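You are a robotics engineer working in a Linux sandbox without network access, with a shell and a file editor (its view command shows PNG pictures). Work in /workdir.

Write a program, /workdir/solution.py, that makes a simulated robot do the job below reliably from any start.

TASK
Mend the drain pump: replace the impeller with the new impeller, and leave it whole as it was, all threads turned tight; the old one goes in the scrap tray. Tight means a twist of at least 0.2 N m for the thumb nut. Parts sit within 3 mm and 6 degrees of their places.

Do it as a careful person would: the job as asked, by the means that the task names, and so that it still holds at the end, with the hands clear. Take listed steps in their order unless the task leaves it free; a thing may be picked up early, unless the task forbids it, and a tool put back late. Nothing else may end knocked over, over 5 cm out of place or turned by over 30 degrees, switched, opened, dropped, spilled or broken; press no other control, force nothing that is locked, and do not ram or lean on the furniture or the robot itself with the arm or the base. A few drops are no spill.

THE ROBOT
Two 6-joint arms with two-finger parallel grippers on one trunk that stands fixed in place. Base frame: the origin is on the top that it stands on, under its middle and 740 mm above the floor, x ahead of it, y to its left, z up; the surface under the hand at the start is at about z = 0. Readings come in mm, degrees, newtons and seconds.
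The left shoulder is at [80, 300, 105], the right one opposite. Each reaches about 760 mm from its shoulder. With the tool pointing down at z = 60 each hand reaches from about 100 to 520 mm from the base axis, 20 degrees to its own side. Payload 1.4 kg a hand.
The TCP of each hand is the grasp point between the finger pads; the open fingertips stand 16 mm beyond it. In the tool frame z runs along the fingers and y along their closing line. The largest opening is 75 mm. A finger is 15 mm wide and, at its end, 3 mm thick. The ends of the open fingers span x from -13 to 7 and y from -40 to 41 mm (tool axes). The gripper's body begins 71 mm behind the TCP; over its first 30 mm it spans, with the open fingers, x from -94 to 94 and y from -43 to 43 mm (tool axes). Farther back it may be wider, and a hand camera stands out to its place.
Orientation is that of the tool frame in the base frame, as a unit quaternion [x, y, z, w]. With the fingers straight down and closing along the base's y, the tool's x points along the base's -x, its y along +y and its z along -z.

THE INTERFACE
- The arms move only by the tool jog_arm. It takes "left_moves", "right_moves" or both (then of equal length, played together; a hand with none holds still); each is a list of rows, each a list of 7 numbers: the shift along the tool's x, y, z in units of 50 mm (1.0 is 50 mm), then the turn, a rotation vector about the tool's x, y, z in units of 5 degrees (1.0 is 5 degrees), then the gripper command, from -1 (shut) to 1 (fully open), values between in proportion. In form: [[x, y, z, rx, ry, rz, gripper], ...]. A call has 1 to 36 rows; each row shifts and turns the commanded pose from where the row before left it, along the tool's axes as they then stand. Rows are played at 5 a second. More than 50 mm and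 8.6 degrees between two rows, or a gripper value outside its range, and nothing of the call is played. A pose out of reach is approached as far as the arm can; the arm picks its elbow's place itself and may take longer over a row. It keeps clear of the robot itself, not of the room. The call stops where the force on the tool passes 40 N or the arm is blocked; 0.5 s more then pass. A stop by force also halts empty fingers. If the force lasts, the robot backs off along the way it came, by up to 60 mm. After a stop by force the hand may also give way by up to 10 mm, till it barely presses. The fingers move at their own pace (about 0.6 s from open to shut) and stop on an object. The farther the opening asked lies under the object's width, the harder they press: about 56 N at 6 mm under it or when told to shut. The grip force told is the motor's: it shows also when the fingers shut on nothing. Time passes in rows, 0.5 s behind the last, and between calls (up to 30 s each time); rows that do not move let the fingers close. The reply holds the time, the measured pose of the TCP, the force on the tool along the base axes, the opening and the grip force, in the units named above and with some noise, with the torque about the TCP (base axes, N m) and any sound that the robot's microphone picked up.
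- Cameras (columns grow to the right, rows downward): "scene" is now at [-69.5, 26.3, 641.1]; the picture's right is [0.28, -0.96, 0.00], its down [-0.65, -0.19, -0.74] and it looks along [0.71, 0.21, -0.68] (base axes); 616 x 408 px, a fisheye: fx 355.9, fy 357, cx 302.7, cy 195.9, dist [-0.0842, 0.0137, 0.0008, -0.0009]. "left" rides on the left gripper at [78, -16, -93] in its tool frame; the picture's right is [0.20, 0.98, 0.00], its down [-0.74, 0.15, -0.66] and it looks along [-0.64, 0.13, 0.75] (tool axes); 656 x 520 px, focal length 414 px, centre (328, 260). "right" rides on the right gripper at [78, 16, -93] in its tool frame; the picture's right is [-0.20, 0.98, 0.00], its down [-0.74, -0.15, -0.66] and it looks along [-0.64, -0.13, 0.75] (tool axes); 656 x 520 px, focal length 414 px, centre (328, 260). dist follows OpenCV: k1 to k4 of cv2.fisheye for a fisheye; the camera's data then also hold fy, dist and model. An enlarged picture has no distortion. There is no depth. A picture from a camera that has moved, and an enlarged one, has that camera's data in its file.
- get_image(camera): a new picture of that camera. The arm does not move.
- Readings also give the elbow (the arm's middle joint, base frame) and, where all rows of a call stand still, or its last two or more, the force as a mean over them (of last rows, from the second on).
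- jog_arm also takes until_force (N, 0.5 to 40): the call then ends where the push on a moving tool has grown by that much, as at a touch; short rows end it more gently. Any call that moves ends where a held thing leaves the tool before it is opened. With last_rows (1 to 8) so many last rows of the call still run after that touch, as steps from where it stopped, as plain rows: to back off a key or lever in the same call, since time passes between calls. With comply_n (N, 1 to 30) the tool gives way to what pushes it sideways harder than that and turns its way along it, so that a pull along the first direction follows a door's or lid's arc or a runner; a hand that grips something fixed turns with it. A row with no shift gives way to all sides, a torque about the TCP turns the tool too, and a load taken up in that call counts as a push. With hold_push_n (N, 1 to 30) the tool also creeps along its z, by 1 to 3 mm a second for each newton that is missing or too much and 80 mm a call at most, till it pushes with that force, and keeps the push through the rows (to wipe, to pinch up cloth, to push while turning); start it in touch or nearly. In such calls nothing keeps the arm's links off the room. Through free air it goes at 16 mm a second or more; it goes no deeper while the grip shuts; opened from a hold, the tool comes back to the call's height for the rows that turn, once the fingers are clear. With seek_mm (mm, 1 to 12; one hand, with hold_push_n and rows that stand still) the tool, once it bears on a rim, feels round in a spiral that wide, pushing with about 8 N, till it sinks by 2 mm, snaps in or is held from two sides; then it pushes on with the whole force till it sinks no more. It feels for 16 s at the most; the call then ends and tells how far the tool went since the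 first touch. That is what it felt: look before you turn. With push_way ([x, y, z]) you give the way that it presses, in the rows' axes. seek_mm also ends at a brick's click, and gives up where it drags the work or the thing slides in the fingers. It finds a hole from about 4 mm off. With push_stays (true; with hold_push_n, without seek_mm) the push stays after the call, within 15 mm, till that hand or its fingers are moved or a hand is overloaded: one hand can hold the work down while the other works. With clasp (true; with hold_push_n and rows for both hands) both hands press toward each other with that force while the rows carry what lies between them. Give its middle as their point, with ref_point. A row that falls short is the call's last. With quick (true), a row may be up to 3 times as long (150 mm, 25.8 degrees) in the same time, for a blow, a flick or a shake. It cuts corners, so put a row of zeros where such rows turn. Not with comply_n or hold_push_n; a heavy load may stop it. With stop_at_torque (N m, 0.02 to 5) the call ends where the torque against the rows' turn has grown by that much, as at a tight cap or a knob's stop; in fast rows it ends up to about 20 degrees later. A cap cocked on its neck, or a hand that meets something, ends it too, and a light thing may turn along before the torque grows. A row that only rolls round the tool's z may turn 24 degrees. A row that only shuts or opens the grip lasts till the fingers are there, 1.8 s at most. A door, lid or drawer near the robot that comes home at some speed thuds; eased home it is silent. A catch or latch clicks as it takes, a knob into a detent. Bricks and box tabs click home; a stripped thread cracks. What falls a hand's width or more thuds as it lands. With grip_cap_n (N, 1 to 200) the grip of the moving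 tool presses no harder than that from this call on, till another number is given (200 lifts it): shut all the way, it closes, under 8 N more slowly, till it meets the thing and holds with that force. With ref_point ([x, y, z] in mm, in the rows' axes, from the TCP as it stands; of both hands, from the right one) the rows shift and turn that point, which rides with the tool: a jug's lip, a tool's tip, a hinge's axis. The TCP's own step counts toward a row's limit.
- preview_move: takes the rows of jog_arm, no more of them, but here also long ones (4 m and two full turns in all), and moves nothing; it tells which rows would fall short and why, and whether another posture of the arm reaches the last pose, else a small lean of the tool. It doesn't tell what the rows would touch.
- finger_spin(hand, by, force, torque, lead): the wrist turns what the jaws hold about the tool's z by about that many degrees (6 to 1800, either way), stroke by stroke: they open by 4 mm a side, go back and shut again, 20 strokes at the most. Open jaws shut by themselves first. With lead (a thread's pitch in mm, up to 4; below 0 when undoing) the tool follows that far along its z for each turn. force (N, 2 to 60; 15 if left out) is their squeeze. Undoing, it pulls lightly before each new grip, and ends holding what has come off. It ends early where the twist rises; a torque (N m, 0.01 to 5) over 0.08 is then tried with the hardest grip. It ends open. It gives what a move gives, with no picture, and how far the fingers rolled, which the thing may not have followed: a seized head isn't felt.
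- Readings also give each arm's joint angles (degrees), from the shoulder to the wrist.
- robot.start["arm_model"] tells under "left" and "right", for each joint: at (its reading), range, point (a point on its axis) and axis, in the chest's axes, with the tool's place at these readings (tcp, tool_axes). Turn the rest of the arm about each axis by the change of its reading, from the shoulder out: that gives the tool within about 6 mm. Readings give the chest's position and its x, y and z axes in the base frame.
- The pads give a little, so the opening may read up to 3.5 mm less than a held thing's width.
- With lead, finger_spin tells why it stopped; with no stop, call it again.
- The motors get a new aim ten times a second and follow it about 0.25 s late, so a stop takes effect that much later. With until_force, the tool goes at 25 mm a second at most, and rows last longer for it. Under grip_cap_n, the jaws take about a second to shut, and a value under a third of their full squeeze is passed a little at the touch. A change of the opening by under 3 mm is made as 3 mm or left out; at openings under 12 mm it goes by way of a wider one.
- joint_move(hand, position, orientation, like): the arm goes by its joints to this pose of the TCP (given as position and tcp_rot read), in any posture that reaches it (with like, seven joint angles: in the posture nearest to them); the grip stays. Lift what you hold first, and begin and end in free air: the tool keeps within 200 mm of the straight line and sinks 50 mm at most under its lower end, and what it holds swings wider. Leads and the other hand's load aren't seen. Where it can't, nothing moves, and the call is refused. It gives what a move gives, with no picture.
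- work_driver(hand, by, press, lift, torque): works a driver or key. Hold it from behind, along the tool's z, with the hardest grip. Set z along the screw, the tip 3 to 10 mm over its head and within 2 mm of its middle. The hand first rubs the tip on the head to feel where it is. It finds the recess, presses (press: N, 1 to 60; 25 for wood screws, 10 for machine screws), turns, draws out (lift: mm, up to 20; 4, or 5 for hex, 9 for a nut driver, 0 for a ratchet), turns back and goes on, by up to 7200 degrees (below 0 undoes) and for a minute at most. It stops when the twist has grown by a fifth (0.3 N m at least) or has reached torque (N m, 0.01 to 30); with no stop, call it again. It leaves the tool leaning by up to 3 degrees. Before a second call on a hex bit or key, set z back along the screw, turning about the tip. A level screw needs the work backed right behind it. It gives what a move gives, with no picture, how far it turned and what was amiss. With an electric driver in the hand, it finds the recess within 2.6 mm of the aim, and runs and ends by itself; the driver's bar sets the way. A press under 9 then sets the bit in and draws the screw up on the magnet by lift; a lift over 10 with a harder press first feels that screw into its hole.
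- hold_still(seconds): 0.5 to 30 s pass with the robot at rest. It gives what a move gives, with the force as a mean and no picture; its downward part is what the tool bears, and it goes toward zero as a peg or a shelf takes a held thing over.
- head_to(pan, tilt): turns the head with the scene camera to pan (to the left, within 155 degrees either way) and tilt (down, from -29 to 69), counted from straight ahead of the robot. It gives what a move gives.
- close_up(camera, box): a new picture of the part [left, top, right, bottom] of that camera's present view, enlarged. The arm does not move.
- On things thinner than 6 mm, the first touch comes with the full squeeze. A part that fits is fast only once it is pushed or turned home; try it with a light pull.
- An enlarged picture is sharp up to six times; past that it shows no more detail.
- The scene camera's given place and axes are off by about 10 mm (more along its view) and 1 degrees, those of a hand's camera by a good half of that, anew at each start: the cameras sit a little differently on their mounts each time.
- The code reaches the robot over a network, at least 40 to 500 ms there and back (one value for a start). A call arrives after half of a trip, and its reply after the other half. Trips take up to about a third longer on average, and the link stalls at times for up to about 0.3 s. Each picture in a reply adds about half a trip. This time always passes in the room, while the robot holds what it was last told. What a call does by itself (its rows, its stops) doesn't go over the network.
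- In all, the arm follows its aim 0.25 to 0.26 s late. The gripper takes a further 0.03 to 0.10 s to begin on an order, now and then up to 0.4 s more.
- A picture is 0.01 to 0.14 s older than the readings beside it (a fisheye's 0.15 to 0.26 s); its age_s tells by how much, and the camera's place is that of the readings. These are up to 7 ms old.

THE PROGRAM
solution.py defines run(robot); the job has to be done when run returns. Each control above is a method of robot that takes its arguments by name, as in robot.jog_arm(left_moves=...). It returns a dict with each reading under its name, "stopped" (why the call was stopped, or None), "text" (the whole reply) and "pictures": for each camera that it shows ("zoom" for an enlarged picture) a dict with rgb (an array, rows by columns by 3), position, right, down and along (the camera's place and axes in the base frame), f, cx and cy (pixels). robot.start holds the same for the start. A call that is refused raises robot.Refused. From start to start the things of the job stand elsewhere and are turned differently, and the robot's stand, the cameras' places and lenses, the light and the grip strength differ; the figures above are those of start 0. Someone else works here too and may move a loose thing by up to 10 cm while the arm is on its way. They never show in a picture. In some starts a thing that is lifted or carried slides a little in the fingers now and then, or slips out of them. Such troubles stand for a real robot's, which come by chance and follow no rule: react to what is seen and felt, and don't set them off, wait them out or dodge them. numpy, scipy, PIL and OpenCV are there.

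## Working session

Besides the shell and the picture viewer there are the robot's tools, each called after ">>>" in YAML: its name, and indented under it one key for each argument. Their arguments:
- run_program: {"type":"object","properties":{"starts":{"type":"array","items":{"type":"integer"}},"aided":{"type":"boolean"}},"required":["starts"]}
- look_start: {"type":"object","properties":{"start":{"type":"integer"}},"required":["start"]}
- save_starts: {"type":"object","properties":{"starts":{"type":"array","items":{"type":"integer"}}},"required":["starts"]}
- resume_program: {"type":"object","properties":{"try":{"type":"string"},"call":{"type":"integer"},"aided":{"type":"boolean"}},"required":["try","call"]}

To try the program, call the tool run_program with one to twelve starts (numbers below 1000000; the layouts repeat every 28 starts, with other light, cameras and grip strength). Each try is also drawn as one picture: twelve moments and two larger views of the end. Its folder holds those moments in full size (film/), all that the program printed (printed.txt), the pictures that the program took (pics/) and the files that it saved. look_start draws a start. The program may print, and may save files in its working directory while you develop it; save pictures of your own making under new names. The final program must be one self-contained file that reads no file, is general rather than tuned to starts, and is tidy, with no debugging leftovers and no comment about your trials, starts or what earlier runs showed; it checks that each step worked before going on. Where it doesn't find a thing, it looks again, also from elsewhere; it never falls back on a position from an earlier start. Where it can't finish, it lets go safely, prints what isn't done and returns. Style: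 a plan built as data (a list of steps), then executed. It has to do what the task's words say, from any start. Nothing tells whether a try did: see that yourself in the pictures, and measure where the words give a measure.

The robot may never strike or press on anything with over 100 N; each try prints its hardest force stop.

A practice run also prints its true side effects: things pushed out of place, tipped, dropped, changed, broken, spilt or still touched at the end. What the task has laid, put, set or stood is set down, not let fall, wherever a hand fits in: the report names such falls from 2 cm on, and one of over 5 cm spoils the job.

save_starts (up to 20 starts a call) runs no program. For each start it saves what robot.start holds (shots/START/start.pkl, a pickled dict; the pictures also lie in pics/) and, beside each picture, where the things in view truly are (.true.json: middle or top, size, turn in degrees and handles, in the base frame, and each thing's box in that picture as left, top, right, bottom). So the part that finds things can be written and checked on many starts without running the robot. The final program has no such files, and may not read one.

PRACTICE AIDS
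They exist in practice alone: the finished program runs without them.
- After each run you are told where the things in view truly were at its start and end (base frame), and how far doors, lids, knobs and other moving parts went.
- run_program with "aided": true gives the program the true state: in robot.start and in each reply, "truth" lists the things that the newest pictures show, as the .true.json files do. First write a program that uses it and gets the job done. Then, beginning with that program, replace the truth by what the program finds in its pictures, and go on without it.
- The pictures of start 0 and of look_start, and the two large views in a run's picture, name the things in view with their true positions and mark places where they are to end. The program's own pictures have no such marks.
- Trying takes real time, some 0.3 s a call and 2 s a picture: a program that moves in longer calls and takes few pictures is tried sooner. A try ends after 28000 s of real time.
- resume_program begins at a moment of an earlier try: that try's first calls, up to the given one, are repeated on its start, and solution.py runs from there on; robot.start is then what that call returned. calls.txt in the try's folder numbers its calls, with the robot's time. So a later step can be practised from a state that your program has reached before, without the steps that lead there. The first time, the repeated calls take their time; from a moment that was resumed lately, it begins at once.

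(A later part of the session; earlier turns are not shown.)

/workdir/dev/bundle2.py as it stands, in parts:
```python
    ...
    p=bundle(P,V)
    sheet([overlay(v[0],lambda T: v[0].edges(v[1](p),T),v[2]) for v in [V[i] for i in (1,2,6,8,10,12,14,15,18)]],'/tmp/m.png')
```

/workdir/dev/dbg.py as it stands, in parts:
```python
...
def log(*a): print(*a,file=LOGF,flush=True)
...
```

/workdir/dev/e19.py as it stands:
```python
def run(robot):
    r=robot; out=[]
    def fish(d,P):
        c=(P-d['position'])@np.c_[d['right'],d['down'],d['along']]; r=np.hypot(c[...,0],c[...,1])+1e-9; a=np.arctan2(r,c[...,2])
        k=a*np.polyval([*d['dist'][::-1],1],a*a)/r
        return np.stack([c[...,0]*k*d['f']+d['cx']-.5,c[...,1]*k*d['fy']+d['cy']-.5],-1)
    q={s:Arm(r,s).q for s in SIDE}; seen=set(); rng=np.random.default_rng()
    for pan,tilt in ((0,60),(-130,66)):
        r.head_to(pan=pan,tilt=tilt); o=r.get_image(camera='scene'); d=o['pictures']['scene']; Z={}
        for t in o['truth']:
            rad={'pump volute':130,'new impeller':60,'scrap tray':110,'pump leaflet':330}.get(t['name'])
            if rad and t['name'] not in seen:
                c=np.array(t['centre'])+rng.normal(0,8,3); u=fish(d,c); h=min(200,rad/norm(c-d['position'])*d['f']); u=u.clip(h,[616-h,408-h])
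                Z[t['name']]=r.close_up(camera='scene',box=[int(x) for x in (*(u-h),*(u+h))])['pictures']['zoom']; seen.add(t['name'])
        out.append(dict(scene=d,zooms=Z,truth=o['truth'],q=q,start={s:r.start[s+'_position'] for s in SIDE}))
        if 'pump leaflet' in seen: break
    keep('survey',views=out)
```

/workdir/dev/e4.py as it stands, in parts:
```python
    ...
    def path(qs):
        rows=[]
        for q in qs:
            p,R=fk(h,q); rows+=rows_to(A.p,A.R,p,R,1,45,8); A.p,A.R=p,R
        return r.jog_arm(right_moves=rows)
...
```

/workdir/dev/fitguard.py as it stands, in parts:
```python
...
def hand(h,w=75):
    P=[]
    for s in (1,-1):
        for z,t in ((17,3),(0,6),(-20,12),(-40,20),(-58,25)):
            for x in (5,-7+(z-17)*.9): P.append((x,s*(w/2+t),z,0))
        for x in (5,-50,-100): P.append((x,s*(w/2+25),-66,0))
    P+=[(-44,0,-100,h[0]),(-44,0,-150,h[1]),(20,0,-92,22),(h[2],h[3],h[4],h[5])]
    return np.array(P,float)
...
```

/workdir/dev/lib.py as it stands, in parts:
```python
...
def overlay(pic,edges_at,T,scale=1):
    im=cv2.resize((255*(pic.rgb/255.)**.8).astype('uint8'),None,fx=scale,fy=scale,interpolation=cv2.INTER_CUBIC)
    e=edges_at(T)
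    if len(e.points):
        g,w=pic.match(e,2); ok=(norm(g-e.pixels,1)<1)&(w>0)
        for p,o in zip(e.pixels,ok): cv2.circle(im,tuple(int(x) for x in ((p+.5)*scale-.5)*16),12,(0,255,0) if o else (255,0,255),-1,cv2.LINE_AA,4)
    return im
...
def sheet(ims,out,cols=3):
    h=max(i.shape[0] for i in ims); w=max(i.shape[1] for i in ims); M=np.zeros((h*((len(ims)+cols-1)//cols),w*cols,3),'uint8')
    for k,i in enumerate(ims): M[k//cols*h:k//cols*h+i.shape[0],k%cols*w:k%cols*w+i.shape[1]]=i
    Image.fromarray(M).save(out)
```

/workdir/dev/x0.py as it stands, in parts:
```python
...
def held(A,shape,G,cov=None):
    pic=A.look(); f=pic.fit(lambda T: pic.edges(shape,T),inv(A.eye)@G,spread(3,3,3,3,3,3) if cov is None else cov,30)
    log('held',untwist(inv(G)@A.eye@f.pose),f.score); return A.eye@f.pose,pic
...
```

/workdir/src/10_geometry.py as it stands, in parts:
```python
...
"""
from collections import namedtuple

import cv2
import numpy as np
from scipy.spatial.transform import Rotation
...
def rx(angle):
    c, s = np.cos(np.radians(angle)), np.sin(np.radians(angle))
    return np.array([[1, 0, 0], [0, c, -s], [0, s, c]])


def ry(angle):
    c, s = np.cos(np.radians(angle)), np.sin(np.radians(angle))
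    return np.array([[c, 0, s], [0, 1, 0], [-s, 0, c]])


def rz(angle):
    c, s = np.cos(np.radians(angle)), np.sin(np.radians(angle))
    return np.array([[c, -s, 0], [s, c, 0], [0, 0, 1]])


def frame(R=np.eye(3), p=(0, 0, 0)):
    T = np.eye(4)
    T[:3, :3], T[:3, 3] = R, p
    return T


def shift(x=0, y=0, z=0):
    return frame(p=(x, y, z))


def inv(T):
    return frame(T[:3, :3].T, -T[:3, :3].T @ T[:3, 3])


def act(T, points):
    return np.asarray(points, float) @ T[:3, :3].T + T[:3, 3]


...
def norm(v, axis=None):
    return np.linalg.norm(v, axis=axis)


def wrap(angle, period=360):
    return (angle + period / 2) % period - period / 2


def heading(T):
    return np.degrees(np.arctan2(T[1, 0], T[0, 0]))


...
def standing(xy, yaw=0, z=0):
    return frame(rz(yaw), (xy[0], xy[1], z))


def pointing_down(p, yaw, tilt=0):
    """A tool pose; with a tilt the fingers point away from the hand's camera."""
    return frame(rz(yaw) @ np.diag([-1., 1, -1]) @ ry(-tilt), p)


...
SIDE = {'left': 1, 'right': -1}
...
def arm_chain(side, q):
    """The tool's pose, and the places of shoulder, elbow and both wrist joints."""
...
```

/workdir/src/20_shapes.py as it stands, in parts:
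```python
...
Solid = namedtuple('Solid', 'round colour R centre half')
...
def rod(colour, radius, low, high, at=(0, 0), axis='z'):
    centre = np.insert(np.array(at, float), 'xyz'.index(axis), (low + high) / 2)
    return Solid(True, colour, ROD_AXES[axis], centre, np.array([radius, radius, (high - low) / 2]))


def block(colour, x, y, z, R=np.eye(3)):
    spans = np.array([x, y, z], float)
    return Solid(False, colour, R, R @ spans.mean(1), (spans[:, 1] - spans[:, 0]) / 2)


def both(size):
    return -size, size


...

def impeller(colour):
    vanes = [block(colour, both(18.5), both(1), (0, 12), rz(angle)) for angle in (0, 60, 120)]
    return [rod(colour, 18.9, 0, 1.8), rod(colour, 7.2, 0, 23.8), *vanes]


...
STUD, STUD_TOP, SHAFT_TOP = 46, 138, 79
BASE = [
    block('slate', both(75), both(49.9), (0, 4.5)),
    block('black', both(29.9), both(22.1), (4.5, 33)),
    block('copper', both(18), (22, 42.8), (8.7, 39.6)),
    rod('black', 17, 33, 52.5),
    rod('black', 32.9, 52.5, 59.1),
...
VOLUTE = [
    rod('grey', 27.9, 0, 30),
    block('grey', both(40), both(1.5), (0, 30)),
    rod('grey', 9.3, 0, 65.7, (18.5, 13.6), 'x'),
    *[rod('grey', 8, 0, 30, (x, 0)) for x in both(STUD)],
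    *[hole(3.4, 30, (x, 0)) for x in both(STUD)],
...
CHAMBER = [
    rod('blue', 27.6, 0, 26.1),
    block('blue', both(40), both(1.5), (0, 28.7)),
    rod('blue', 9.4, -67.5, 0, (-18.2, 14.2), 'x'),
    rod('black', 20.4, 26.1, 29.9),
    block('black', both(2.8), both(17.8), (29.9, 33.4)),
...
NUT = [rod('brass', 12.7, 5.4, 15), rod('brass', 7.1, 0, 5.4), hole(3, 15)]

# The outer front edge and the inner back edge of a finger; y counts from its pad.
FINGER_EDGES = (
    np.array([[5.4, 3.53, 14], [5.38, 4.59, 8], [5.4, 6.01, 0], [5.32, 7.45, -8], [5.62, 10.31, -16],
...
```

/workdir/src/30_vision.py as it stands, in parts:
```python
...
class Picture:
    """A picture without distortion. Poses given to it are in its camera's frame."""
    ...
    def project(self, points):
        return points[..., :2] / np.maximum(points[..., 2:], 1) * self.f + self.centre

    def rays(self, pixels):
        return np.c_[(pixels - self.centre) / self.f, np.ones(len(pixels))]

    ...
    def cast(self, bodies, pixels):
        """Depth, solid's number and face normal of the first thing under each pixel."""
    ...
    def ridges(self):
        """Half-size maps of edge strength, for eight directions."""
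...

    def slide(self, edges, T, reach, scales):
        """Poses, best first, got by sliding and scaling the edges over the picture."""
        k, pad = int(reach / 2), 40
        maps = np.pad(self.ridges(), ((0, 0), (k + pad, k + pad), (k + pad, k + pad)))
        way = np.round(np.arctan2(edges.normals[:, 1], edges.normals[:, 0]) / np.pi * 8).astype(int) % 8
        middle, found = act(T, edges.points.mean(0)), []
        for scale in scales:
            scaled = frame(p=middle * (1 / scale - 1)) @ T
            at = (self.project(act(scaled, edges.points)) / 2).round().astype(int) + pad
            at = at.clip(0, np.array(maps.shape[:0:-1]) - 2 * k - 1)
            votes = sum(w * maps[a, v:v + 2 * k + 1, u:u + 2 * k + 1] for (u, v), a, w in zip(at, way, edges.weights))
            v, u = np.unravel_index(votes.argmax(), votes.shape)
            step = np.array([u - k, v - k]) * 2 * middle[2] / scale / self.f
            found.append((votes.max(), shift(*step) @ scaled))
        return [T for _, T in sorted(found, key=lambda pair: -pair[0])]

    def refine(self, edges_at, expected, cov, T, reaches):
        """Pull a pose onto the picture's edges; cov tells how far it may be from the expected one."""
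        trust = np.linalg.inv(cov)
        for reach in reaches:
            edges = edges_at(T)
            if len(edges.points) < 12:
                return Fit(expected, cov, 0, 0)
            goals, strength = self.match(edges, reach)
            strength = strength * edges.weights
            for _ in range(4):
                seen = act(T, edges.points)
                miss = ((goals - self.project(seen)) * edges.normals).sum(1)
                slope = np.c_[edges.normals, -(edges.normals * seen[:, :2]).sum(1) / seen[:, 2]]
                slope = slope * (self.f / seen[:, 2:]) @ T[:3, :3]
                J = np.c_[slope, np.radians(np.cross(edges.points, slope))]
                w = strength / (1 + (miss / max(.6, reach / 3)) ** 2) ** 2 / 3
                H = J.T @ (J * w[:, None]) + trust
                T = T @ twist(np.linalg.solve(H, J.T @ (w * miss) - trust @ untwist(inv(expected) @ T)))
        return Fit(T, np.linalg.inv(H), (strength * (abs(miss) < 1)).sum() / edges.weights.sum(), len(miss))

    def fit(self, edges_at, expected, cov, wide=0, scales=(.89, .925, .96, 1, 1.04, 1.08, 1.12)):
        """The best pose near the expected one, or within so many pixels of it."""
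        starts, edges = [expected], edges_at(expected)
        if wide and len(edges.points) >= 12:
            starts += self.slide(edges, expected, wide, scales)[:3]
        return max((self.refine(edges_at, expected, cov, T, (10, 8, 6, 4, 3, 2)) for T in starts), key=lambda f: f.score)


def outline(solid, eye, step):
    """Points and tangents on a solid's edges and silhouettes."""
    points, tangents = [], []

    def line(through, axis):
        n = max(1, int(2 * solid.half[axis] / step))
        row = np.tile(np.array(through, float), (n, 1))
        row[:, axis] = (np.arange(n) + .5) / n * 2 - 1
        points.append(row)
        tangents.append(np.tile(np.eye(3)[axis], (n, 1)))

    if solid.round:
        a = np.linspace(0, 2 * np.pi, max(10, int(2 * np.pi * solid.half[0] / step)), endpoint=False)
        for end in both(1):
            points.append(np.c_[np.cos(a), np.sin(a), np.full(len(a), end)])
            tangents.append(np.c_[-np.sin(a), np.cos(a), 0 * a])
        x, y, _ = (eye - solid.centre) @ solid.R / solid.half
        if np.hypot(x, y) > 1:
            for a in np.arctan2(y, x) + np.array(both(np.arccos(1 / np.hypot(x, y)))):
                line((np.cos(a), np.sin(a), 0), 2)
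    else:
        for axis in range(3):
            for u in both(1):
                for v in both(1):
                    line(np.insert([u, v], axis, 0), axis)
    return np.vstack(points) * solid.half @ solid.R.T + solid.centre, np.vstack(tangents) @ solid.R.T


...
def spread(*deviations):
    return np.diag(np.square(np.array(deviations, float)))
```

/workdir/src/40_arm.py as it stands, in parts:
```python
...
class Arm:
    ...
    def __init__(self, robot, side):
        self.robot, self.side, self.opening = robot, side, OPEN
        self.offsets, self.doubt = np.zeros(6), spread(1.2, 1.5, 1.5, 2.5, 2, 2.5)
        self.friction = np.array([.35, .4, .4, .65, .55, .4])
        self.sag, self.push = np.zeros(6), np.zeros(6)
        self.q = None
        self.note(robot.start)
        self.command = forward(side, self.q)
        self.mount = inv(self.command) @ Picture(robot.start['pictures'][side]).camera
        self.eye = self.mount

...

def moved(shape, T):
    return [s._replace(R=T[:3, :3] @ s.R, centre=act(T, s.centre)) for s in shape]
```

```bash
cd /workdir && python3 - <<'E'
import re
p='src/10_geometry.py'; s=open(p).read()
s=s.replace("from collections import namedtuple\n","from collections import namedtuple\nfrom functools import lru_cache\nfrom itertools import product\n")
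open(p,'w').write(s)

p='src/20_shapes.py'; s=open(p).read()
s=s.replace('''def both(size):''','''def strut(a, b, radius):
    """A rod from one point to another."""
    way = np.subtract(b, a)
    R = rz(np.degrees(np.arctan2(way[1], way[0]))) @ ry(np.degrees(np.arccos(way[2] / norm(way))))
    return Solid(True, 'robot', R, np.add(a, b) / 2, np.array([radius, radius, norm(way) / 2]))


def both(size):''')
s=s.replace('''def impeller(colour):''','''def moved(shape, T):
    return [s._replace(R=T[:3, :3] @ s.R, centre=act(T, s.centre)) for s in shape]


def bounds(shape):
    """The lowest and highest x, y and z of a shape."""
    corners = np.array([s.centre + way * abs(s.R) @ s.half for s in shape for way in both(1)])
    return np.c_[corners.min(0), corners.max(0)]


def impeller(colour):''')
s=s.replace('''
# The outer front edge''','''TRAY = [
    block('red', both(55), both(50), (0, 4)),
    *[block('red', (x - 1.5, x + 1.5), both(50), (0, 22)) for x in both(53.5)],
    *[block('red', both(55), (y - 1.5, y + 1.5), (0, 22)) for y in both(48.5)]]
LEAFLET = [block('white', both(210), (0, 2), (0, 306), rx(-30)), block('white', both(210), (4, 193), (0, 2))]

# What the robot keeps its hands out of: the mast, its foot and the feet of the arms.
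STAND = [
    strut((33, 0, 0), (-188, 0, 600), 28),
    rod('robot', 60, -50, 70, (-8, 0)),
    *[rod('robot', 67, -50, 135, (60, y)) for y in both(300)],
    *[rod('robot', 52, y - 110, y + 110, (60, 25), 'y') for y in both(300)]]

# The outer front edge''')
s=s.replace("way * abs(s.R) @ s.half","way * (abs(s.R) @ s.half)")
s+='''# ------------------------------------------------------------ keeping clear

class Obstacles:
    def __init__(self, solids):
        self.round, _, self.R, self.centre, self.half = (np.array(column) for column in zip(*solids))

    def gaps(self, balls):
        """How far each ball, given as x, y, z and radius, is from the nearest solid."""
        p = abs((balls[:, :3] - self.centre[:, None]) @ self.R)
        p[self.round, :, 0] = p[self.round, :, 1] = norm(p[self.round, :, :2], 2)
        d = p - self.half[:, None]
        d[self.round, :, 1] = -np.inf
        return (norm(np.maximum(d, 0), 2) + np.minimum(d.max(2), 0)).min(0) - balls[:, 3]


@lru_cache(None)
def hand_balls(side, opening):
    """Balls that fill a hand and its camera, in the tool's frame."""
    balls = [(x, y, -92, 22) for x in (-74, -44, -14) for y in both(22)]
    balls += [(-44, 0, -130, 45), (20, 0, -92, 22), (52, -10 * SIDE[side], -95, 22), (87, -18 * SIDE[side], -104, 24)]
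    balls += [(x, y, -63, 6) for x in range(-100, 1, 20) for y in both(opening / 2 + 19)]
    for z, thickness in (16, 3), (8, 5), (0, 6), (-10, 8), (-22, 12), (-36, 18), (-52, 24):
        back, r = -7 - .9 * (17 - z), thickness / 2
        balls += [(x, y, z, r) for x in np.linspace(back + r, 5.4 - r, int(2 - back / 14)) for y in both(opening / 2 + r)]
    return np.array(balls, float)


def arm_balls(side, q, hand):
    """The balls of a hand, followed by those of its arm, and the places of the arm's joints."""
    T, joints = arm_chain(side, q)
    along = np.array([.65, 1, 1.25, 1.5, 1.75, 2, 3])
    links = [np.interp(along, range(4), column) for column in joints.T]
    return np.r_[np.c_[act(T, hand[:, :3]), hand[:, 3]], np.c_[(*links, [40, 55, 42, 40, 40, 48, 42])]], joints


def arm_solids(side, q):
    T, joints = arm_chain(side, q)
    links = [strut(a + .15 * (a - b), b + .15 * (b - a), 48) for a, b in zip(joints[:-1], joints[1:])]
    return [*links, *moved([block('robot', (-105, 110), both(55), (-150, -60)),
                            block('robot', (-70, 6), both(60), (-60, 18))], T)]


'''
open(p,'w').write(s)

p='src/40_arm.py'; s=open(p).read()
s=s[:s.index("def moved(shape, T)")]
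open(p,'w').write(s)

p='src/30_vision.py'; s=open(p).read()
old=s[s.index("    def slide(self"):s.index("    def refine(self")]
new='''    def slide(self, edges, T, reach, scales):
        """Votes and poses, got by sliding and scaling the edges over the picture."""
        k, pad = int(reach / 2), 40
        maps = np.pad(self.ridges(), ((0, 0), (k + pad, k + pad), (k + pad, k + pad)))
        way = np.round(np.arctan2(edges.normals[:, 1], edges.normals[:, 0]) / np.pi * 8).astype(int) % 8
        middle = act(T, edges.points.mean(0))
        for scale in scales:
            scaled = frame(p=middle * (1 / scale - 1)) @ T
            at = (self.project(act(scaled, edges.points)) / 2).round().astype(int) + pad
            at = at.clip(0, np.array(maps.shape[:0:-1]) - 2 * k - 1)
            votes = sum(w * maps[a, v:v + 2 * k + 1, u:u + 2 * k + 1] for (u, v), a, w in zip(at, way, edges.weights))
            v, u = np.unravel_index(votes.argmax(), votes.shape)
            step = np.array([u - k, v - k]) * 2 * middle[2] / scale / self.f
            yield votes.max() / np.sqrt(edges.weights.sum()), shift(*step) @ scaled

'''
s=s.replace(old,new)
old=s[s.index("    def fit(self"):s.index("def outline(")]
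new='''    def fit(self, edges_at, expected, cov, wide=0, scales=(.89, .925, .96, 1, 1.04, 1.08, 1.12), turns=(0,)):
        """The best pose near the expected one, or within so many pixels of it at one of these turns."""
        slid = []
        for guess in [expected @ frame(rz(turn)) for turn in turns if wide]:
            edges = edges_at(guess)
            if len(edges.points) >= 12:
                slid += [(votes, guess, T) for votes, T in self.slide(edges, guess, wide, scales)]
        starts = [(0, expected, expected), *sorted(slid, key=lambda start: -start[0])[:4]]
        return max((self.refine(edges_at, guess, cov, T, (10, 8, 6, 4, 3, 2)) for _, guess, T in starts),
                   key=lambda fit: fit.score)


'''
s=s.replace(old,new)
open(p,'w').write(s)
E
cat > src/50_things.py <<'E'
# ------------------------------------------------------------------- things

# The height of the fingertips over a thing's foot, its width there, the opening
# to come with, and the tool's headings from which it can be held.
Grasp = namedtuple('Grasp', 'tips width opening turns')
ALL_ROUND = range(0, 360, 10)

# Weights of log red, green and blue that tell a colour from its surroundings, and the size of its patch.
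Cue = namedtuple('Cue', 'weights height radius')


class Thing:
    """A thing that stands on the table, sits on the pump or is held by an arm."""

    def __init__(self, name, shape, cue, period=360, grasp=None, seat=None):
        self.name, self.shape, self.cue, self.period, self.grasp, self.seat = name, shape, cue, period, grasp, seat
        self.box = bounds([solid for solid in shape if bounds([solid])[2, 1] > 10])
        self.radius = abs(bounds(shape)[:2]).max()
        self.on = self.at = None

    def put(self, at, on=None):
        self.at, self.on = at, on

    def lose(self):
        self.put(None)

    @property
    def pose(self):
        return self.on.pose @ self.at if self.on else self.at

    def tool(self, yaw, tilt):
        """The tool's pose for holding the thing, in the thing's frame."""
        T = pointing_down((0, 0, 0), yaw, tilt)
        pad, tip = act(T, (-4, 0, 12)), act(T, [(5.4, 0, 18), (-7, 0, 18)])[:, 2].min()
        return shift(-pad[0], -pad[1], self.grasp.tips - tip) @ T

    def balls(self):
        """Points all over the thing's box, in the frame of what carries it."""
        grid = list(product(*(np.linspace(low, high, 3) for low, high in self.box)))
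        return np.c_[act(self.at, grid), np.zeros(len(grid))]


def the_things():
    bluish, whitish = (-1, 0, 1), (-.3, 0, 1)
    nut = NUT, Cue((.5, .8, -.9), 12, 12), 10, Grasp(4.5, 25.4, 42, ALL_ROUND)
    hub = Grasp(13.5, 14.4, 32, ALL_ROUND)
    things = [
        Thing('pump', BASE, Cue(bluish, 115, 28)),
        Thing('scrap tray', TRAY, Cue((1, -1, 0), 10, 45), 180),
        Thing('leaflet', LEAFLET, Cue(whitish, 90, 130)),
        Thing('new impeller', impeller('white'), Cue(whitish, 10, 17), 60, hub, shift(z=64)),
        Thing('old impeller', impeller('brown'), Cue((0, -.6, 0), 10, 17), 60, hub, shift(z=64)),
        Thing('volute', VOLUTE, Cue(whitish, 22, 28), 360, Grasp(7, 55.8, 75, (0, 180)), shift(z=65)),
        Thing('lint chamber', CHAMBER, Cue(bluish, 22, 28), 360, Grasp(7, 55.2, 75, (0, 180)), shift(z=95)),
        Thing('first thumb nut', *nut, shift(-STUD, 0, 125)),
        Thing('second thumb nut', *nut, shift(STUD, 0, 125))]
    return {thing.name: thing for thing in things}


# -------------------------------------------------------------- looking round

class View:
    """A whole picture of any camera, in which to look for things on the table."""

    def __init__(self, robot, name, pose=None):
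        self.robot, self.name = robot, name
        self.data = robot.get_image(camera=name)['pictures'][name]
        self.camera = Picture(self.data).camera if pose is None else pose
        self.size = np.array(self.data['rgb'].shape[1::-1])

    def pixels(self, points):
        data, p = self.data, act(inv(self.camera), points)
        off = norm(p[..., :2], -1) + 1e-9
        angle = np.minimum(np.arctan2(off, p[..., 2]), 1.3)
        far = angle * np.polyval([*data['dist'][::-1], 1], angle ** 2) if 'dist' in data else np.tan(angle)
        return p[..., :2] * (far / off)[..., None] * [data['f'], data.get('fy', data['f'])] + [data['cx'], data['cy']]

    def spots(self, cue, known):
        """The places, likeliest first, where a colour stands out and no known solid explains it."""
        step = max(cue.radius / 5, 3)
        x, y = np.meshgrid(np.arange(-350, 700, step), np.arange(-600, 600, step))
        points = np.dstack([x, y, np.full_like(x, cue.height)])
        pixels = self.pixels(points).astype(np.float32)
        seen = ((pixels > 0) & (pixels < self.size)).all(2).astype(np.float32)
        tone = np.log(self.data['rgb'].astype(np.float32) + 12) @ np.float32(cue.weights)
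        tone = cv2.remap(tone, pixels - .5, None, cv2.INTER_LINEAR)
        patch, around = (cv2.GaussianBlur(tone * seen, (0, 0), size) / (cv2.GaussianBlur(seen, (0, 0), size) + 1e-3)
                         for size in np.array([.5, 1.6]) * cue.radius / step)
        merit = (patch - around) * seen
        peaks = (merit == cv2.dilate(merit, np.ones((7, 7)))) & (merit > .05)
        ranked = points[peaks][np.argsort(-merit[peaks])]
        return [p for p in ranked[:80] if known.gaps(self.line_of_sight(p)).min() > 0]

    def line_of_sight(self, point):
        way = self.camera[:3, 3] - point
        return np.c_[point + np.linspace(-point[2] / way[2], .8, 50)[:, None] * way, np.zeros(50)]

    def close_up(self, point, radius):
        half = min(radius / norm(point - self.camera[:3, 3]) * self.data['f'], self.size.min() / 2)
        middle = self.pixels(point).clip(half, self.size - half)
        box = [int(value) for value in (*(middle - half), *(middle + half))]
        return self.robot.close_up(camera=self.name, box=box)['pictures']['zoom']

    def examine(self, thing, shape, spot, known):
        """The score and the place of a shape that stands on the table near a spot."""
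        data = self.close_up(spot, thing.radius + 30 + thing.cue.radius)
        if shape[0] is LEAFLET[0]:
            data = dict(data, rgb=cv2.morphologyEx(data['rgb'], cv2.MORPH_CLOSE, np.ones((5, 5))))
        picture, eye = Picture(data), self.camera[:3, 3]
        others, middle = [(known, inv(self.camera))], shift(y=-thing.box[1].mean())
        reach = (20 + thing.cue.radius) * picture.f / norm(spot - eye)
        fit = picture.fit(lambda T: picture.edges(shape, T, others), inv(self.camera) @ standing(spot),
                          spread(25, 25, 15, 2, 2, 10), reach, (1,), range(0, thing.period, 12))
        T = self.camera @ fit.pose
        return fit.score * (fit.count > 40), standing(eye + (T[:3, 3] - eye) * eye[2] / (eye[2] - T[2, 3]), heading(T))


E
cat > dev/t_spots.py <<'E'
import sys,re; sys.path.insert(0,'/workdir/dev'); from lib import *
class Fake:
    def __init__(s,V): s.V=V
    def get_image(s,camera): return {'pictures':{'scene':s.V['scene']}}
    def close_up(s,camera,box): return {'pictures':{'zoom':s.zoom}}
TH=the_things(); NAMES={'pump':'pump volute','scrap tray':'scrap tray','leaflet':'pump leaflet','new impeller':'new impeller'}
WHOLE=BASE+moved(VOLUTE,shift(z=65))+moved(CHAMBER,shift(z=95))+moved(NUT,shift(STUD,0,125))+moved(NUT,shift(-STUD,0,125))
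def truth(V):
    t={t['name']:t for t in V['truth']}; o={}
    for n,m in NAMES.items():
        if m in t: o[n]=standing(t[m]['centre'],t[m]['yaw'])@{'pump':shift(-6),'leaflet':shift(y=-96.5)}.get(n,np.eye(4))
    return o
if __name__=='__main__':
  for s in eval(sys.argv[1]):
    V=pickle.load(open(f'dev/survey/{s}.pkl','rb'))['views'][0]; r=Fake(V); v=View(r,'scene'); tr=truth(V)
    known=STAND+sum((arm_solids(k,q) for k,q in V['q'].items()),[]); line=f'{s:2d}'
    for n in NAMES:
        if n not in tr: continue
        th=TH[n]; sp=v.spots(th.cue,Obstacles(known)); shape=WHOLE if n=='pump' else th.shape
        c=act(tr[n],(0,52,0) if n=='leaflet' else (0,0,0))
        d=[norm((p-c)[:2]) for p in sp]; k=next((i for i,x in enumerate(d) if x<25+th.cue.radius),None)
        line+=f' | {n[:5]} {k}/{len(sp)}'
        if k is not None:
            line+=f' d{d[k]:.0f}'
            if len(sys.argv)>2:
                r.zoom=V['zooms'][NAMES[n]]; t0=time.time(); sc,P=v.examine(th,shape,sp[k],known); e=P[:2,3]-tr[n][:2,3]
                line+=f' s{sc:.2f} e{e[0]:.0f},{e[1]:.0f},{wrap(heading(P)-heading(tr[n]),th.period):.0f} {time.time()-t0:.0f}s'
        known=known+moved(shape,tr[n])
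    print(line,flush=True)
E
export OMP_NUM_THREADS=1 OPENBLAS_NUM_THREADS=1; python3 dev/t_spots.py 'range(9)' 1 > /tmp/o1 & python3 dev/t_spots.py 'range(9,18)' 1 >/tmp/o2; wait; cat /tmp/o1 /tmp/o2
```

```text
 0 | pump 0/44 d35 s0.81 e7,-1,-1 8s | scrap 0/12 d30 s0.49 e4,-5,89 3s | leafl 2/4 d142 s0.71 e11,7,-1 2s | new i 0/23 d10 s0.82 e5,2,-0 1s
 1 | pump 0/42 d43 s0.82 e2,5,1 8s | scrap 0/11 d37 s0.44 e2,5,-89 3s | leafl 2/4 d86 s0.95 e9,4,1 2s | new i 0/12 d6 s0.54 e-1,3,7 1s
 2 | pump 0/31 d48 s0.77 e-0,8,-0 9s | scrap 0/10 d26 s0.40 e1,10,90 3s | leafl 1/6 d120 s0.67 e17,3,-6 2s
 3 | pump 0/35 d35 s0.78 e4,1,0 8s | scrap 0/9 d34 s0.60 e6,-9,-1 3s | leafl 4/6 d31 s1.00 e11,3,0 2s | new i 0/24 d7 s0.84 e-2,-5,1 1s
 4 | pump 0/35 d35 s0.83 e11,-9,0 8s | scrap 0/10 d57 s0.63 e11,-15,89 3s | leafl 0/5 d138 s0.80 e70,3,1 2s | new i None/14
 5 | pump 0/40 d31 s0.37 e5,0,179 8s | scrap 0/14 d32 s0.36 e0,6,89 3s | leafl 1/5 d57 s0.92 e6,-1,1 2s | new i 0/18 d12 s0.88 e6,1,1 1s
 6 | pump 0/41 d38 s0.85 e1,2,0 8s | scrap 0/13 d34 s0.44 e1,-6,-89 3s | leafl 1/6 d111 s0.94 e12,-3,0 2s | new i 9/15 d11 s0.75 e1,5,-0 1s
 7 | pump 0/39 d20 s0.85 e12,-19,-1 8s | scrap 0/9 d48 s0.48 e10,-14,-1 3s | leafl 0/4 d91 s0.84 e14,-25,-1 2s | new i 0/20 d20 s0.82 e13,-13,-1 1s
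 8 | pump None/32 | scrap 0/14 d15 s0.50 e-16,0,1 3s | leafl 3/5 d99 s0.63 e11,110,1 2s | new i 0/18 d14 s0.88 e-19,3,0 1s
 9 | pump 0/31 d16 s0.77 e-3,-6,-0 7s | scrap 0/13 d30 s0.64 e1,-2,-0 3s | new i 0/27 d8 s0.84 e-5,-6,-0 1s
10 | pump 24/27 d44 s0.18 e12,17,-175 8s | scrap 0/13 d17 s0.52 e-29,-6,-0 3s | leafl None/4 | new i 2/24 d29 s0.74 e-32,-9,-0 1s
11 | pump 0/42 d25 s0.51 e7,-12,1 8s | scrap 0/10 d36 s0.45 e6,-7,90 3s | leafl 4/5 d54 s0.77 e-0,-16,5 2s | new i 3/23 d18 s0.76 e9,-7,0 1s
12 | pump 0/38 d44 s0.79 e-18,-5,0 8s | scrap 0/11 d13 s0.50 e-16,-5,1 3s | leafl 2/7 d95 s0.87 e-17,-4,-0 2s | new i 0/30 d16 s0.83 e-18,-5,-0 1s
13 | pump 0/34 d46 s0.80 e9,14,1 8s | scrap 0/14 d29 s0.59 e10,15,1 3s | leafl 1/5 d117 s0.84 e14,13,1 2s | new i 1/21 d17 s0.73 e10,13,2 1s
14 | pump 0/35 d30 s0.77 e8,-0,1 8s | scrap 0/9 d39 s0.66 e11,-3,1 3s | leafl 2/5 d72 s0.96 e15,1,1 2s | new i 0/22 d15 s0.78 e12,-1,1 1s
15 | pump 0/44 d47 s0.77 e4,4,0 9s | scrap 0/14 d34 s0.55 e1,-13,90 3s | leafl None/5 | new i 0/17 d9 s0.75 e0,-4,0 1s
16 | pump 0/36 d32 s0.88 e12,-9,-0 8s | scrap None/12 | leafl None/6 | new i 11/24 d28 s0.72 e13,-13,0 1s
17 | pump 0/43 d35 s0.53 e9,-0,-0 8s | scrap 0/11 d38 s0.59 e11,1,0 3s | leafl 4/6 d76 s0.86 e12,1,0 2s | new i 0/25 d18 s0.89 e12,-0,0 1s
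```

```bash
cd /workdir && cat > /tmp/a.py <<'E'
import sys; sys.path.insert(0,'/workdir/dev'); from t_spots import *
R={}
for s in range(18):
    V=pickle.load(open(f'dev/survey/{s}.pkl','rb'))['views'][0]; r=Fake(V); v=View(r,'scene'); tr=truth(V)
    L=np.log(v.data['rgb'].astype('float32')+12); med=np.median(L[100:330,120:500].reshape(-1,3),0); R.setdefault('table',[]).append(med)
    F=np.dstack([L.mean(2),L[...,0]-L[...,1],L[...,2]-L[...,1]])
    for n,m in NAMES.items():
        if m not in V['zooms']: continue
        p=Picture(V['zooms'][m]); shape=WHOLE if n=='pump' else TH[n].shape
        f=p.fit(lambda T: p.edges(shape,T),inv(p.camera)@tr[n],spread(15,15,15,2,2,2),90,(1,))
        if f.score<.4: continue
        v.camera=tr[n]@inv(f.pose); pin=Picture(v.data); uv=np.mgrid[0:616:4,0:616:4].reshape(2,-1).T.astype(float)
        d,w,_=p.cast([(shape,f.pose)],uv); P=act(v.camera,p.rays(uv)*d[:,None]); col=np.array([x.colour for x in shape]+[''])[w]
        for c in set(col)-{''}:
            px=v.pixels(P[col==c]).astype(int).clip(0,[615,407]); R.setdefault(n[:4]+c,[]).append(np.median(L[px[:,1],px[:,0]],0)-med)
for k,a in R.items():
    a=np.array(a); f=np.c_[a.mean(1),a[:,0]-a[:,1],a[:,2]-a[:,1]]; print(k,len(a),'rgb ratio',np.exp(np.median(a,0)),'lum,rg,bg',np.median(f,0),f.std(0))
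E
python3 /tmp/a.py
```

```text
table 18 rgb ratio [138.49 122.49  95.5 ] lum,rg,bg [ 4.77  0.12 -0.23] [0.15 0.04 0.03]
pumpslate 18 rgb ratio [0.49 0.68 0.98] lum,rg,bg [-0.38 -0.33  0.37] [0.05 0.03 0.03]
pumpred 18 rgb ratio [0.44 0.29 0.34] lum,rg,bg [-1.03  0.43  0.16] [0.22 0.08 0.06]
pumpgrey 18 rgb ratio [0.58 0.68 0.9 ] lum,rg,bg [-0.35 -0.16  0.3 ] [0.18 0.04 0.04]
pumpbrass 18 rgb ratio [1.43 1.48 0.96] lum,rg,bg [ 0.25  0.   -0.43] [0.29 0.05 0.1 ]
pumpblack 18 rgb ratio [0.17 0.23 0.35] lum,rg,bg [-1.42 -0.27  0.41] [0.16 0.04 0.03]
pumpblue 18 rgb ratio [0.23 0.47 1.14] lum,rg,bg [-0.71 -0.72  0.87] [0.05 0.03 0.03]
pumpsteel 18 rgb ratio [0.9  1.14 1.51] lum,rg,bg [ 0.16 -0.23  0.33] [0.16 0.03 0.03]
scrared 16 rgb ratio [0.81 0.31 0.42] lum,rg,bg [-0.74  0.98  0.27] [0.11 0.11 0.03]
leafwhite 17 rgb ratio [1.06 1.24 1.57] lum,rg,bg [ 0.24 -0.16  0.24] [0.14 0.02 0.02]
new white 17 rgb ratio [0.99 1.19 1.48] lum,rg,bg [ 0.19 -0.17  0.24] [0.07 0.02 0.02]
pumpcopper 1 rgb ratio [0.41 0.26 0.24] lum,rg,bg [-1.23  0.44 -0.1 ] [0. 0. 0.]
```

```bash
cd /workdir && python3 - <<'E'
p='src/50_things.py'; s=open(p).read()
s=s.replace('''# Weights of log red, green and blue that tell a colour from its surroundings, and the size of its patch.
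Cue = namedtuple('Cue', 'weights height radius')''','''# The patch of colour that gives a thing away.
Cue = namedtuple('Cue', 'rgb height radius')''')
s=s.replace('''    bluish, whitish = (-1, 0, 1), (-.3, 0, 1)
    nut = NUT, Cue((.5, .8, -.9), 12, 12), 10''','''    blue, white = (20, 45, 97), (140, 145, 145)
    nut = NUT, Cue((186, 165, 70), 12, 12), 10''')
s=s.replace("Cue(bluish,","Cue(blue,").replace("Cue((1, -1, 0),","Cue((100, 26, 28),").replace("Cue(whitish, 22","Cue((115, 120, 125), 22").replace("Cue(whitish, 90, 130)","Cue(white, 100, 150)").replace("Cue(whitish,","Cue(white,").replace("(0, -.6, 0)","(95, 75, 50)")
old=s[s.index("        tone = np.log(self.data"):s.index("        peaks = ")]
s=s.replace(old,'''        wanted = log_colour(cue.rgb)
        tolerance = np.array([.7, *[.13 + .3 * norm(wanted[1:])] * 2])
        like = np.exp(-np.square((log_colour(self.data['rgb']) - wanted) / tolerance).sum(2)).astype(np.float32)
        like = cv2.remap(like, pixels - .5, None, cv2.INTER_LINEAR)
        patch, around = (cv2.GaussianBlur(like, (0, 0), size) for size in np.array([.6, 1.8]) * cue.radius / step)
        merit = patch - around
''').replace("        seen = ((pixels > 0) & (pixels < self.size)).all(2).astype(np.float32)\n","")
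s=s.replace('''class View:''','''def log_colour(rgb):
    """Brightness, red over green and blue over green."""
    return np.log(np.add(rgb, 12.)) @ [[1 / 3, 1, 0], [1 / 3, -1, -1], [1 / 3, 0, 1]]


class View:''')
s=s.replace("(merit > .05)","(merit > .04)")
open(p,'w').write(s)
E
python3 dev/t_spots.py 'range(18)'; cat > /tmp/a.py <<'E'
import sys; sys.path.insert(0,'/workdir/dev'); from t_spots import *
for dims in ((55,50,22),(54.5,49.5,21),(54,49,21),(54,49,20),(55,50,20)):
  B=[block('red',both(dims[0]),both(dims[1]),(0,dims[2]))]; o=[]; ims=[]
  for s in range(0,16,2):
    V=pickle.load(open(f'dev/survey/{s}.pkl','rb'))['views'][0]; tr=truth(V); p=Picture(V['zooms']['scrap tray'])
    fs=[p.fit(lambda T: p.edges(B,T),inv(p.camera)@tr['scrap tray']@frame(rz(a)),spread(15,15,15,2,2,2),90,(1,)) for a in (0,90)]
    o.append([f.score for f in fs]); ims.append(overlay(p,lambda T: p.edges(B,T),fs[0].pose)[100:520,100:520])
  print(dims,np.array(o).T.round(2).tolist())
  if dims==(54.5,49.5,21): sheet(ims[:4],'/tmp/m.png',4)
E
python3 /tmp/a.py
```

```text
 0 | pump 0/1 d30 | scrap 0/1 d16 | leafl 0/3 d62 | new i 0/38 d7
 1 | pump 0/3 d43 | scrap 0/1 d5 | leafl None/1 | new i 0/20 d1
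 2 | pump 0/4 d38 | scrap 0/1 d14 | leafl None/2
 3 | pump 0/3 d30 | scrap 0/1 d15 | leafl None/3 | new i 0/31 d4
 4 | pump 0/2 d23 | scrap 0/1 d18 | leafl 0/3 d72 | new i None/20
 5 | pump 0/1 d31 | scrap 0/1 d8 | leafl None/1 | new i 0/27 d5
 6 | pump 0/3 d38 | scrap 0/1 d11 | leafl None/1 | new i 1/17 d1
 7 | pump 0/4 d16 | scrap 0/1 d36 | leafl None/2 | new i 1/35 d17
 8 | pump 0/1 d52 | scrap 0/1 d7 | leafl None/3 | new i 0/27 d21
 9 | pump 0/3 d30 | scrap 0/1 d10 | new i 3/40 d11
10 | pump None/2 | scrap 0/1 d16 | leafl None/2 | new i 1/33 d37
11 | pump 0/3 d25 | scrap 0/1 d24 | leafl None/2 | new i 0/33 d9
12 | pump 0/4 d41 | scrap 0/1 d27 | leafl None/2 | new i 0/42 d21
13 | pump 0/2 d40 | scrap 0/1 d35 | leafl 2/3 d84 | new i 2/31 d14
14 | pump 0/4 d30 | scrap 0/1 d15 | leafl None/2 | new i 0/28 d7
15 | pump 0/3 d25 | scrap 0/1 d7 | leafl None/4 | new i 3/33 d4
16 | pump 0/2 d22 | scrap None/0 | leafl None/2 | new i 6/35 d21
17 | pump 0/2 d28 | scrap 0/1 d1 | leafl None/2 | new i 0/28 d14
(55, 50, 22) [[0.74, 0.79, 0.73, 0.83, 0.83, 0.72, 0.72, 0.76], [0.58, 0.59, 0.58, 0.62, 0.54, 0.45, 0.55, 0.65]]
(54.5, 49.5, 21) [[0.8, 0.75, 0.77, 0.84, 0.91, 0.76, 0.66, 0.72], [0.56, 0.59, 0.58, 0.62, 0.47, 0.45, 0.54, 0.65]]
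(54, 49, 21) [[0.75, 0.76, 0.73, 0.73, 0.91, 0.75, 0.7, 0.72], [0.55, 0.59, 0.62, 0.61, 0.6, 0.66, 0.53, 0.65]]
(54, 49, 20) [[0.73, 0.76, 0.76, 0.57, 0.91, 0.76, 0.73, 0.73], [0.55, 0.6, 0.66, 0.61, 0.51, 0.66, 0.51, 0.57]]
(55, 50, 20) [[0.83, 0.75, 0.82, 0.83, 0.9, 0.79, 0.67, 0.81], [0.59, 0.6, 0.65, 0.57, 0.54, 0.45, 0.5, 0.65]]
```

View /tmp/m.png

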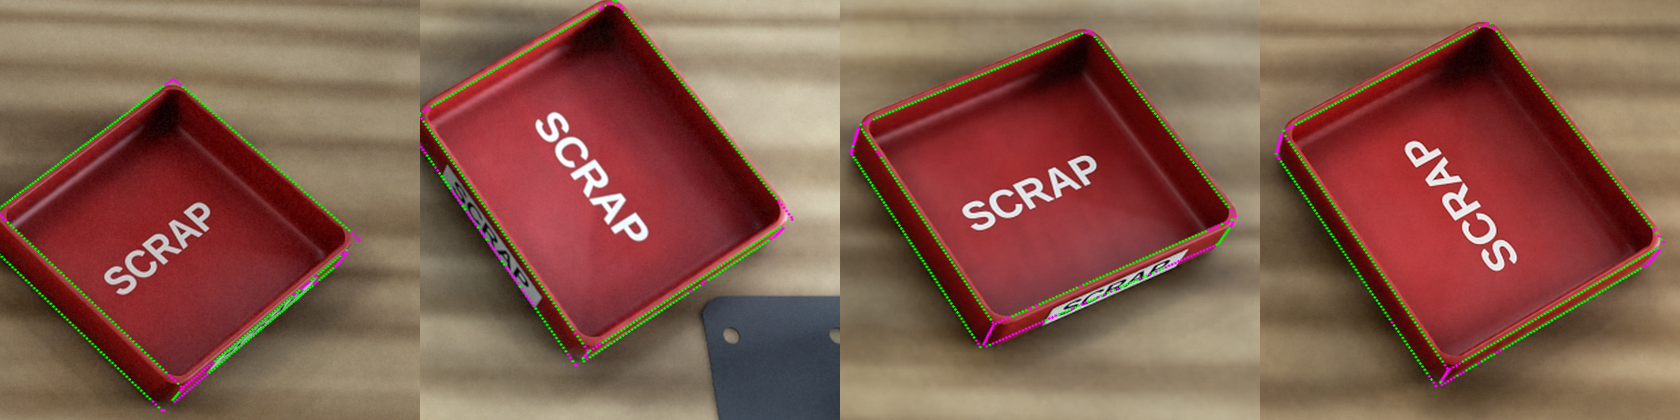

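```bash
cd /workdir && python3 - <<'E'
p='src/20_shapes.py'; s=open(p).read()
old=s[s.index("TRAY = ["):s.index("LEAFLET = ")]
s=s.replace(old,"TRAY, TRAY_FLOOR = [block('red', both(55), both(50), (0, 21))], 4\n")
open(p,'w').write(s)
p='src/50_things.py'; s=open(p).read()
old=s[s.index("    def spots(self"):s.index("    def close_up(")]
s=s.replace(old,'''    def spots(self, cue, known):
        """The places, likeliest first, where a colour stands out; known solids count for little."""
        covered = np.zeros(self.size[::-1], np.uint8)
        for solid in known:
            hull = cv2.convexHull(self.pixels(outline(solid, self.camera[:3, 3], 20)[0]).astype(np.int32))
            cv2.fillConvexPoly(covered, hull, 1)
        wanted = log_colour(cue.rgb)
        tolerance = np.array([.7, *[.13 + .3 * norm(wanted[1:])] * 2])
        like = np.exp(-np.square((log_colour(self.data['rgb']) - wanted) / tolerance).sum(2))
        like *= 1 - .85 * cv2.dilate(covered, np.ones((13, 13)))
        step = max(cue.radius / 5, 3)
        x, y = np.meshgrid(np.arange(-350, 700, step), np.arange(-600, 600, step))
        points = np.dstack([x, y, np.full_like(x, cue.height)])
        like = cv2.remap(like.astype(np.float32), self.pixels(points).astype(np.float32) - .5, None, cv2.INTER_LINEAR)
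        patch, around = (cv2.GaussianBlur(like, (0, 0), size) for size in np.array([.6, 1.8]) * cue.radius / step)
        merit = patch - cue.alone * around
        peaks = (merit == cv2.dilate(merit, np.ones((7, 7)))) & (merit > .015)
        return points[peaks][np.argsort(-merit[peaks])]

''')
s=s.replace("'rgb height radius')","'rgb height radius alone', defaults=[1.6])").replace("Cue(white, 100, 150)","Cue(white, 100, 150, 0)")
s=s.replace("others, middle = [(known, inv(self.camera))], shift(y=-thing.box[1].mean())","others, spot = [(known, inv(self.camera))], np.array(spot)")
s=s.replace("reach = (20 + thing.cue.radius)","reach = (40 + thing.cue.radius)")
open(p,'w').write(s)
p='dev/t_spots.py'; s=open(p).read()
s=s.replace("known=STAND+sum","known=sum").replace("Obstacles(known)","known")
open(p,'w').write(s)
E
python3 dev/t_spots.py 'range(9)' 1 > /tmp/o1 & python3 dev/t_spots.py 'range(9,18)' 1 >/tmp/o2; wait; cat /tmp/o1 /tmp/o2
```

```text
 0 | pump 0/5 d35 s0.81 e7,-1,-1 7s | scrap 0/1 d16 s0.71 e2,0,1 1s | leafl None/4 | new i 0/34 d7 s0.82 e5,2,-0 1s
 1 | pump 0/5 d43 s0.82 e2,5,1 7s | scrap 0/1 d5 s0.60 e1,5,-89 1s | leafl None/3 | new i 0/31 d1 s0.54 e-1,3,7 1s
 2 | pump 0/10 d38 s0.70 e-0,8,-0 7s | scrap 0/1 d14 s0.56 e-8,6,90 1s | leafl None/3
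 3 | pump 0/6 d30 s0.79 e4,1,0 7s | scrap 0/1 d15 s0.44 e5,-14,-88 1s | leafl None/4 | new i 0/37 d7 s0.84 e-2,-5,1 1s
 4 | pump 0/5 d28 s0.83 e11,-9,0 7s | scrap 0/1 d18 s0.61 e7,-16,-90 1s | leafl 0/3 d82 s0.88 e268,9,-179 2s | new i 0/31 d13 s0.79 e2,-18,0 1s
 5 | pump 0/5 d31 s0.37 e5,0,179 7s | scrap 0/1 d8 s0.80 e5,3,0 1s | leafl None/3 | new i 0/31 d5 s0.88 e6,1,1 1s
 6 | pump 0/7 d43 s0.69 e1,2,1 6s | scrap 0/1 d16 s0.84 e1,-7,0 1s | leafl None/5 | new i 0/27 d4 s0.71 e1,5,-0 1s
 7 | pump 0/9 d16 s0.85 e12,-19,-1 7s | scrap 0/1 d36 s0.73 e10,-15,-1 1s | leafl None/4 | new i 0/40 d17 s0.82 e13,-13,-1 1s
 8 | pump None/4 | scrap 0/1 d11 s0.91 e-16,3,0 1s | leafl None/4 | new i 0/34 d21 s0.88 e-19,3,0 1s
 9 | pump 0/8 d30 s0.33 e-4,-6,-3 6s | scrap 0/1 d10 s0.65 e1,-3,0 1s | new i 1/37 d10 s0.84 e-5,-6,-0 1s
10 | pump 0/7 d51 s0.66 e-32,-6,0 7s | scrap 0/1 d16 s0.72 e-33,-8,-0 1s | leafl None/4 | new i 0/40 d37 s0.74 e-32,-9,-0 1s
11 | pump 0/7 d25 s0.51 e7,-12,1 7s | scrap 0/2 d33 s0.55 e9,-3,-0 1s | leafl None/2 | new i 0/36 d9 s0.76 e9,-7,0 1s
12 | pump 0/8 d44 s0.79 e-18,-5,0 7s | scrap 0/2 d27 s0.73 e-17,-4,1 1s | leafl None/4 | new i 0/31 d18 s0.83 e-18,-5,-0 1s
13 | pump 0/10 d40 s0.80 e9,14,1 7s | scrap 0/1 d35 s0.72 e11,15,1 1s | leafl None/3 | new i 0/28 d12 s0.74 e10,13,2 1s
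14 | pump 0/6 d35 s0.77 e8,-0,1 7s | scrap 0/1 d15 s0.69 e11,-4,1 1s | leafl None/3 | new i 0/32 d7 s0.78 e11,-1,1 1s
15 | pump 0/9 d30 s0.78 e4,4,0 7s | scrap 0/1 d15 s0.71 e5,-5,-2 1s | leafl None/3 | new i 0/36 d5 s0.75 e0,-4,0 1s
16 | pump 0/7 d22 s0.86 e12,-9,-0 6s | scrap 0/2 d44 s0.00 e11,-19,-84 1s | leafl None/3 | new i 0/35 d24 s0.72 e13,-13,0 1s
17 | pump 0/4 d28 s0.83 e10,-0,0 7s | scrap 0/1 d1 s0.57 e14,-5,90 1s | leafl None/3 | new i 0/21 d14 s0.89 e12,-0,0 1s
```

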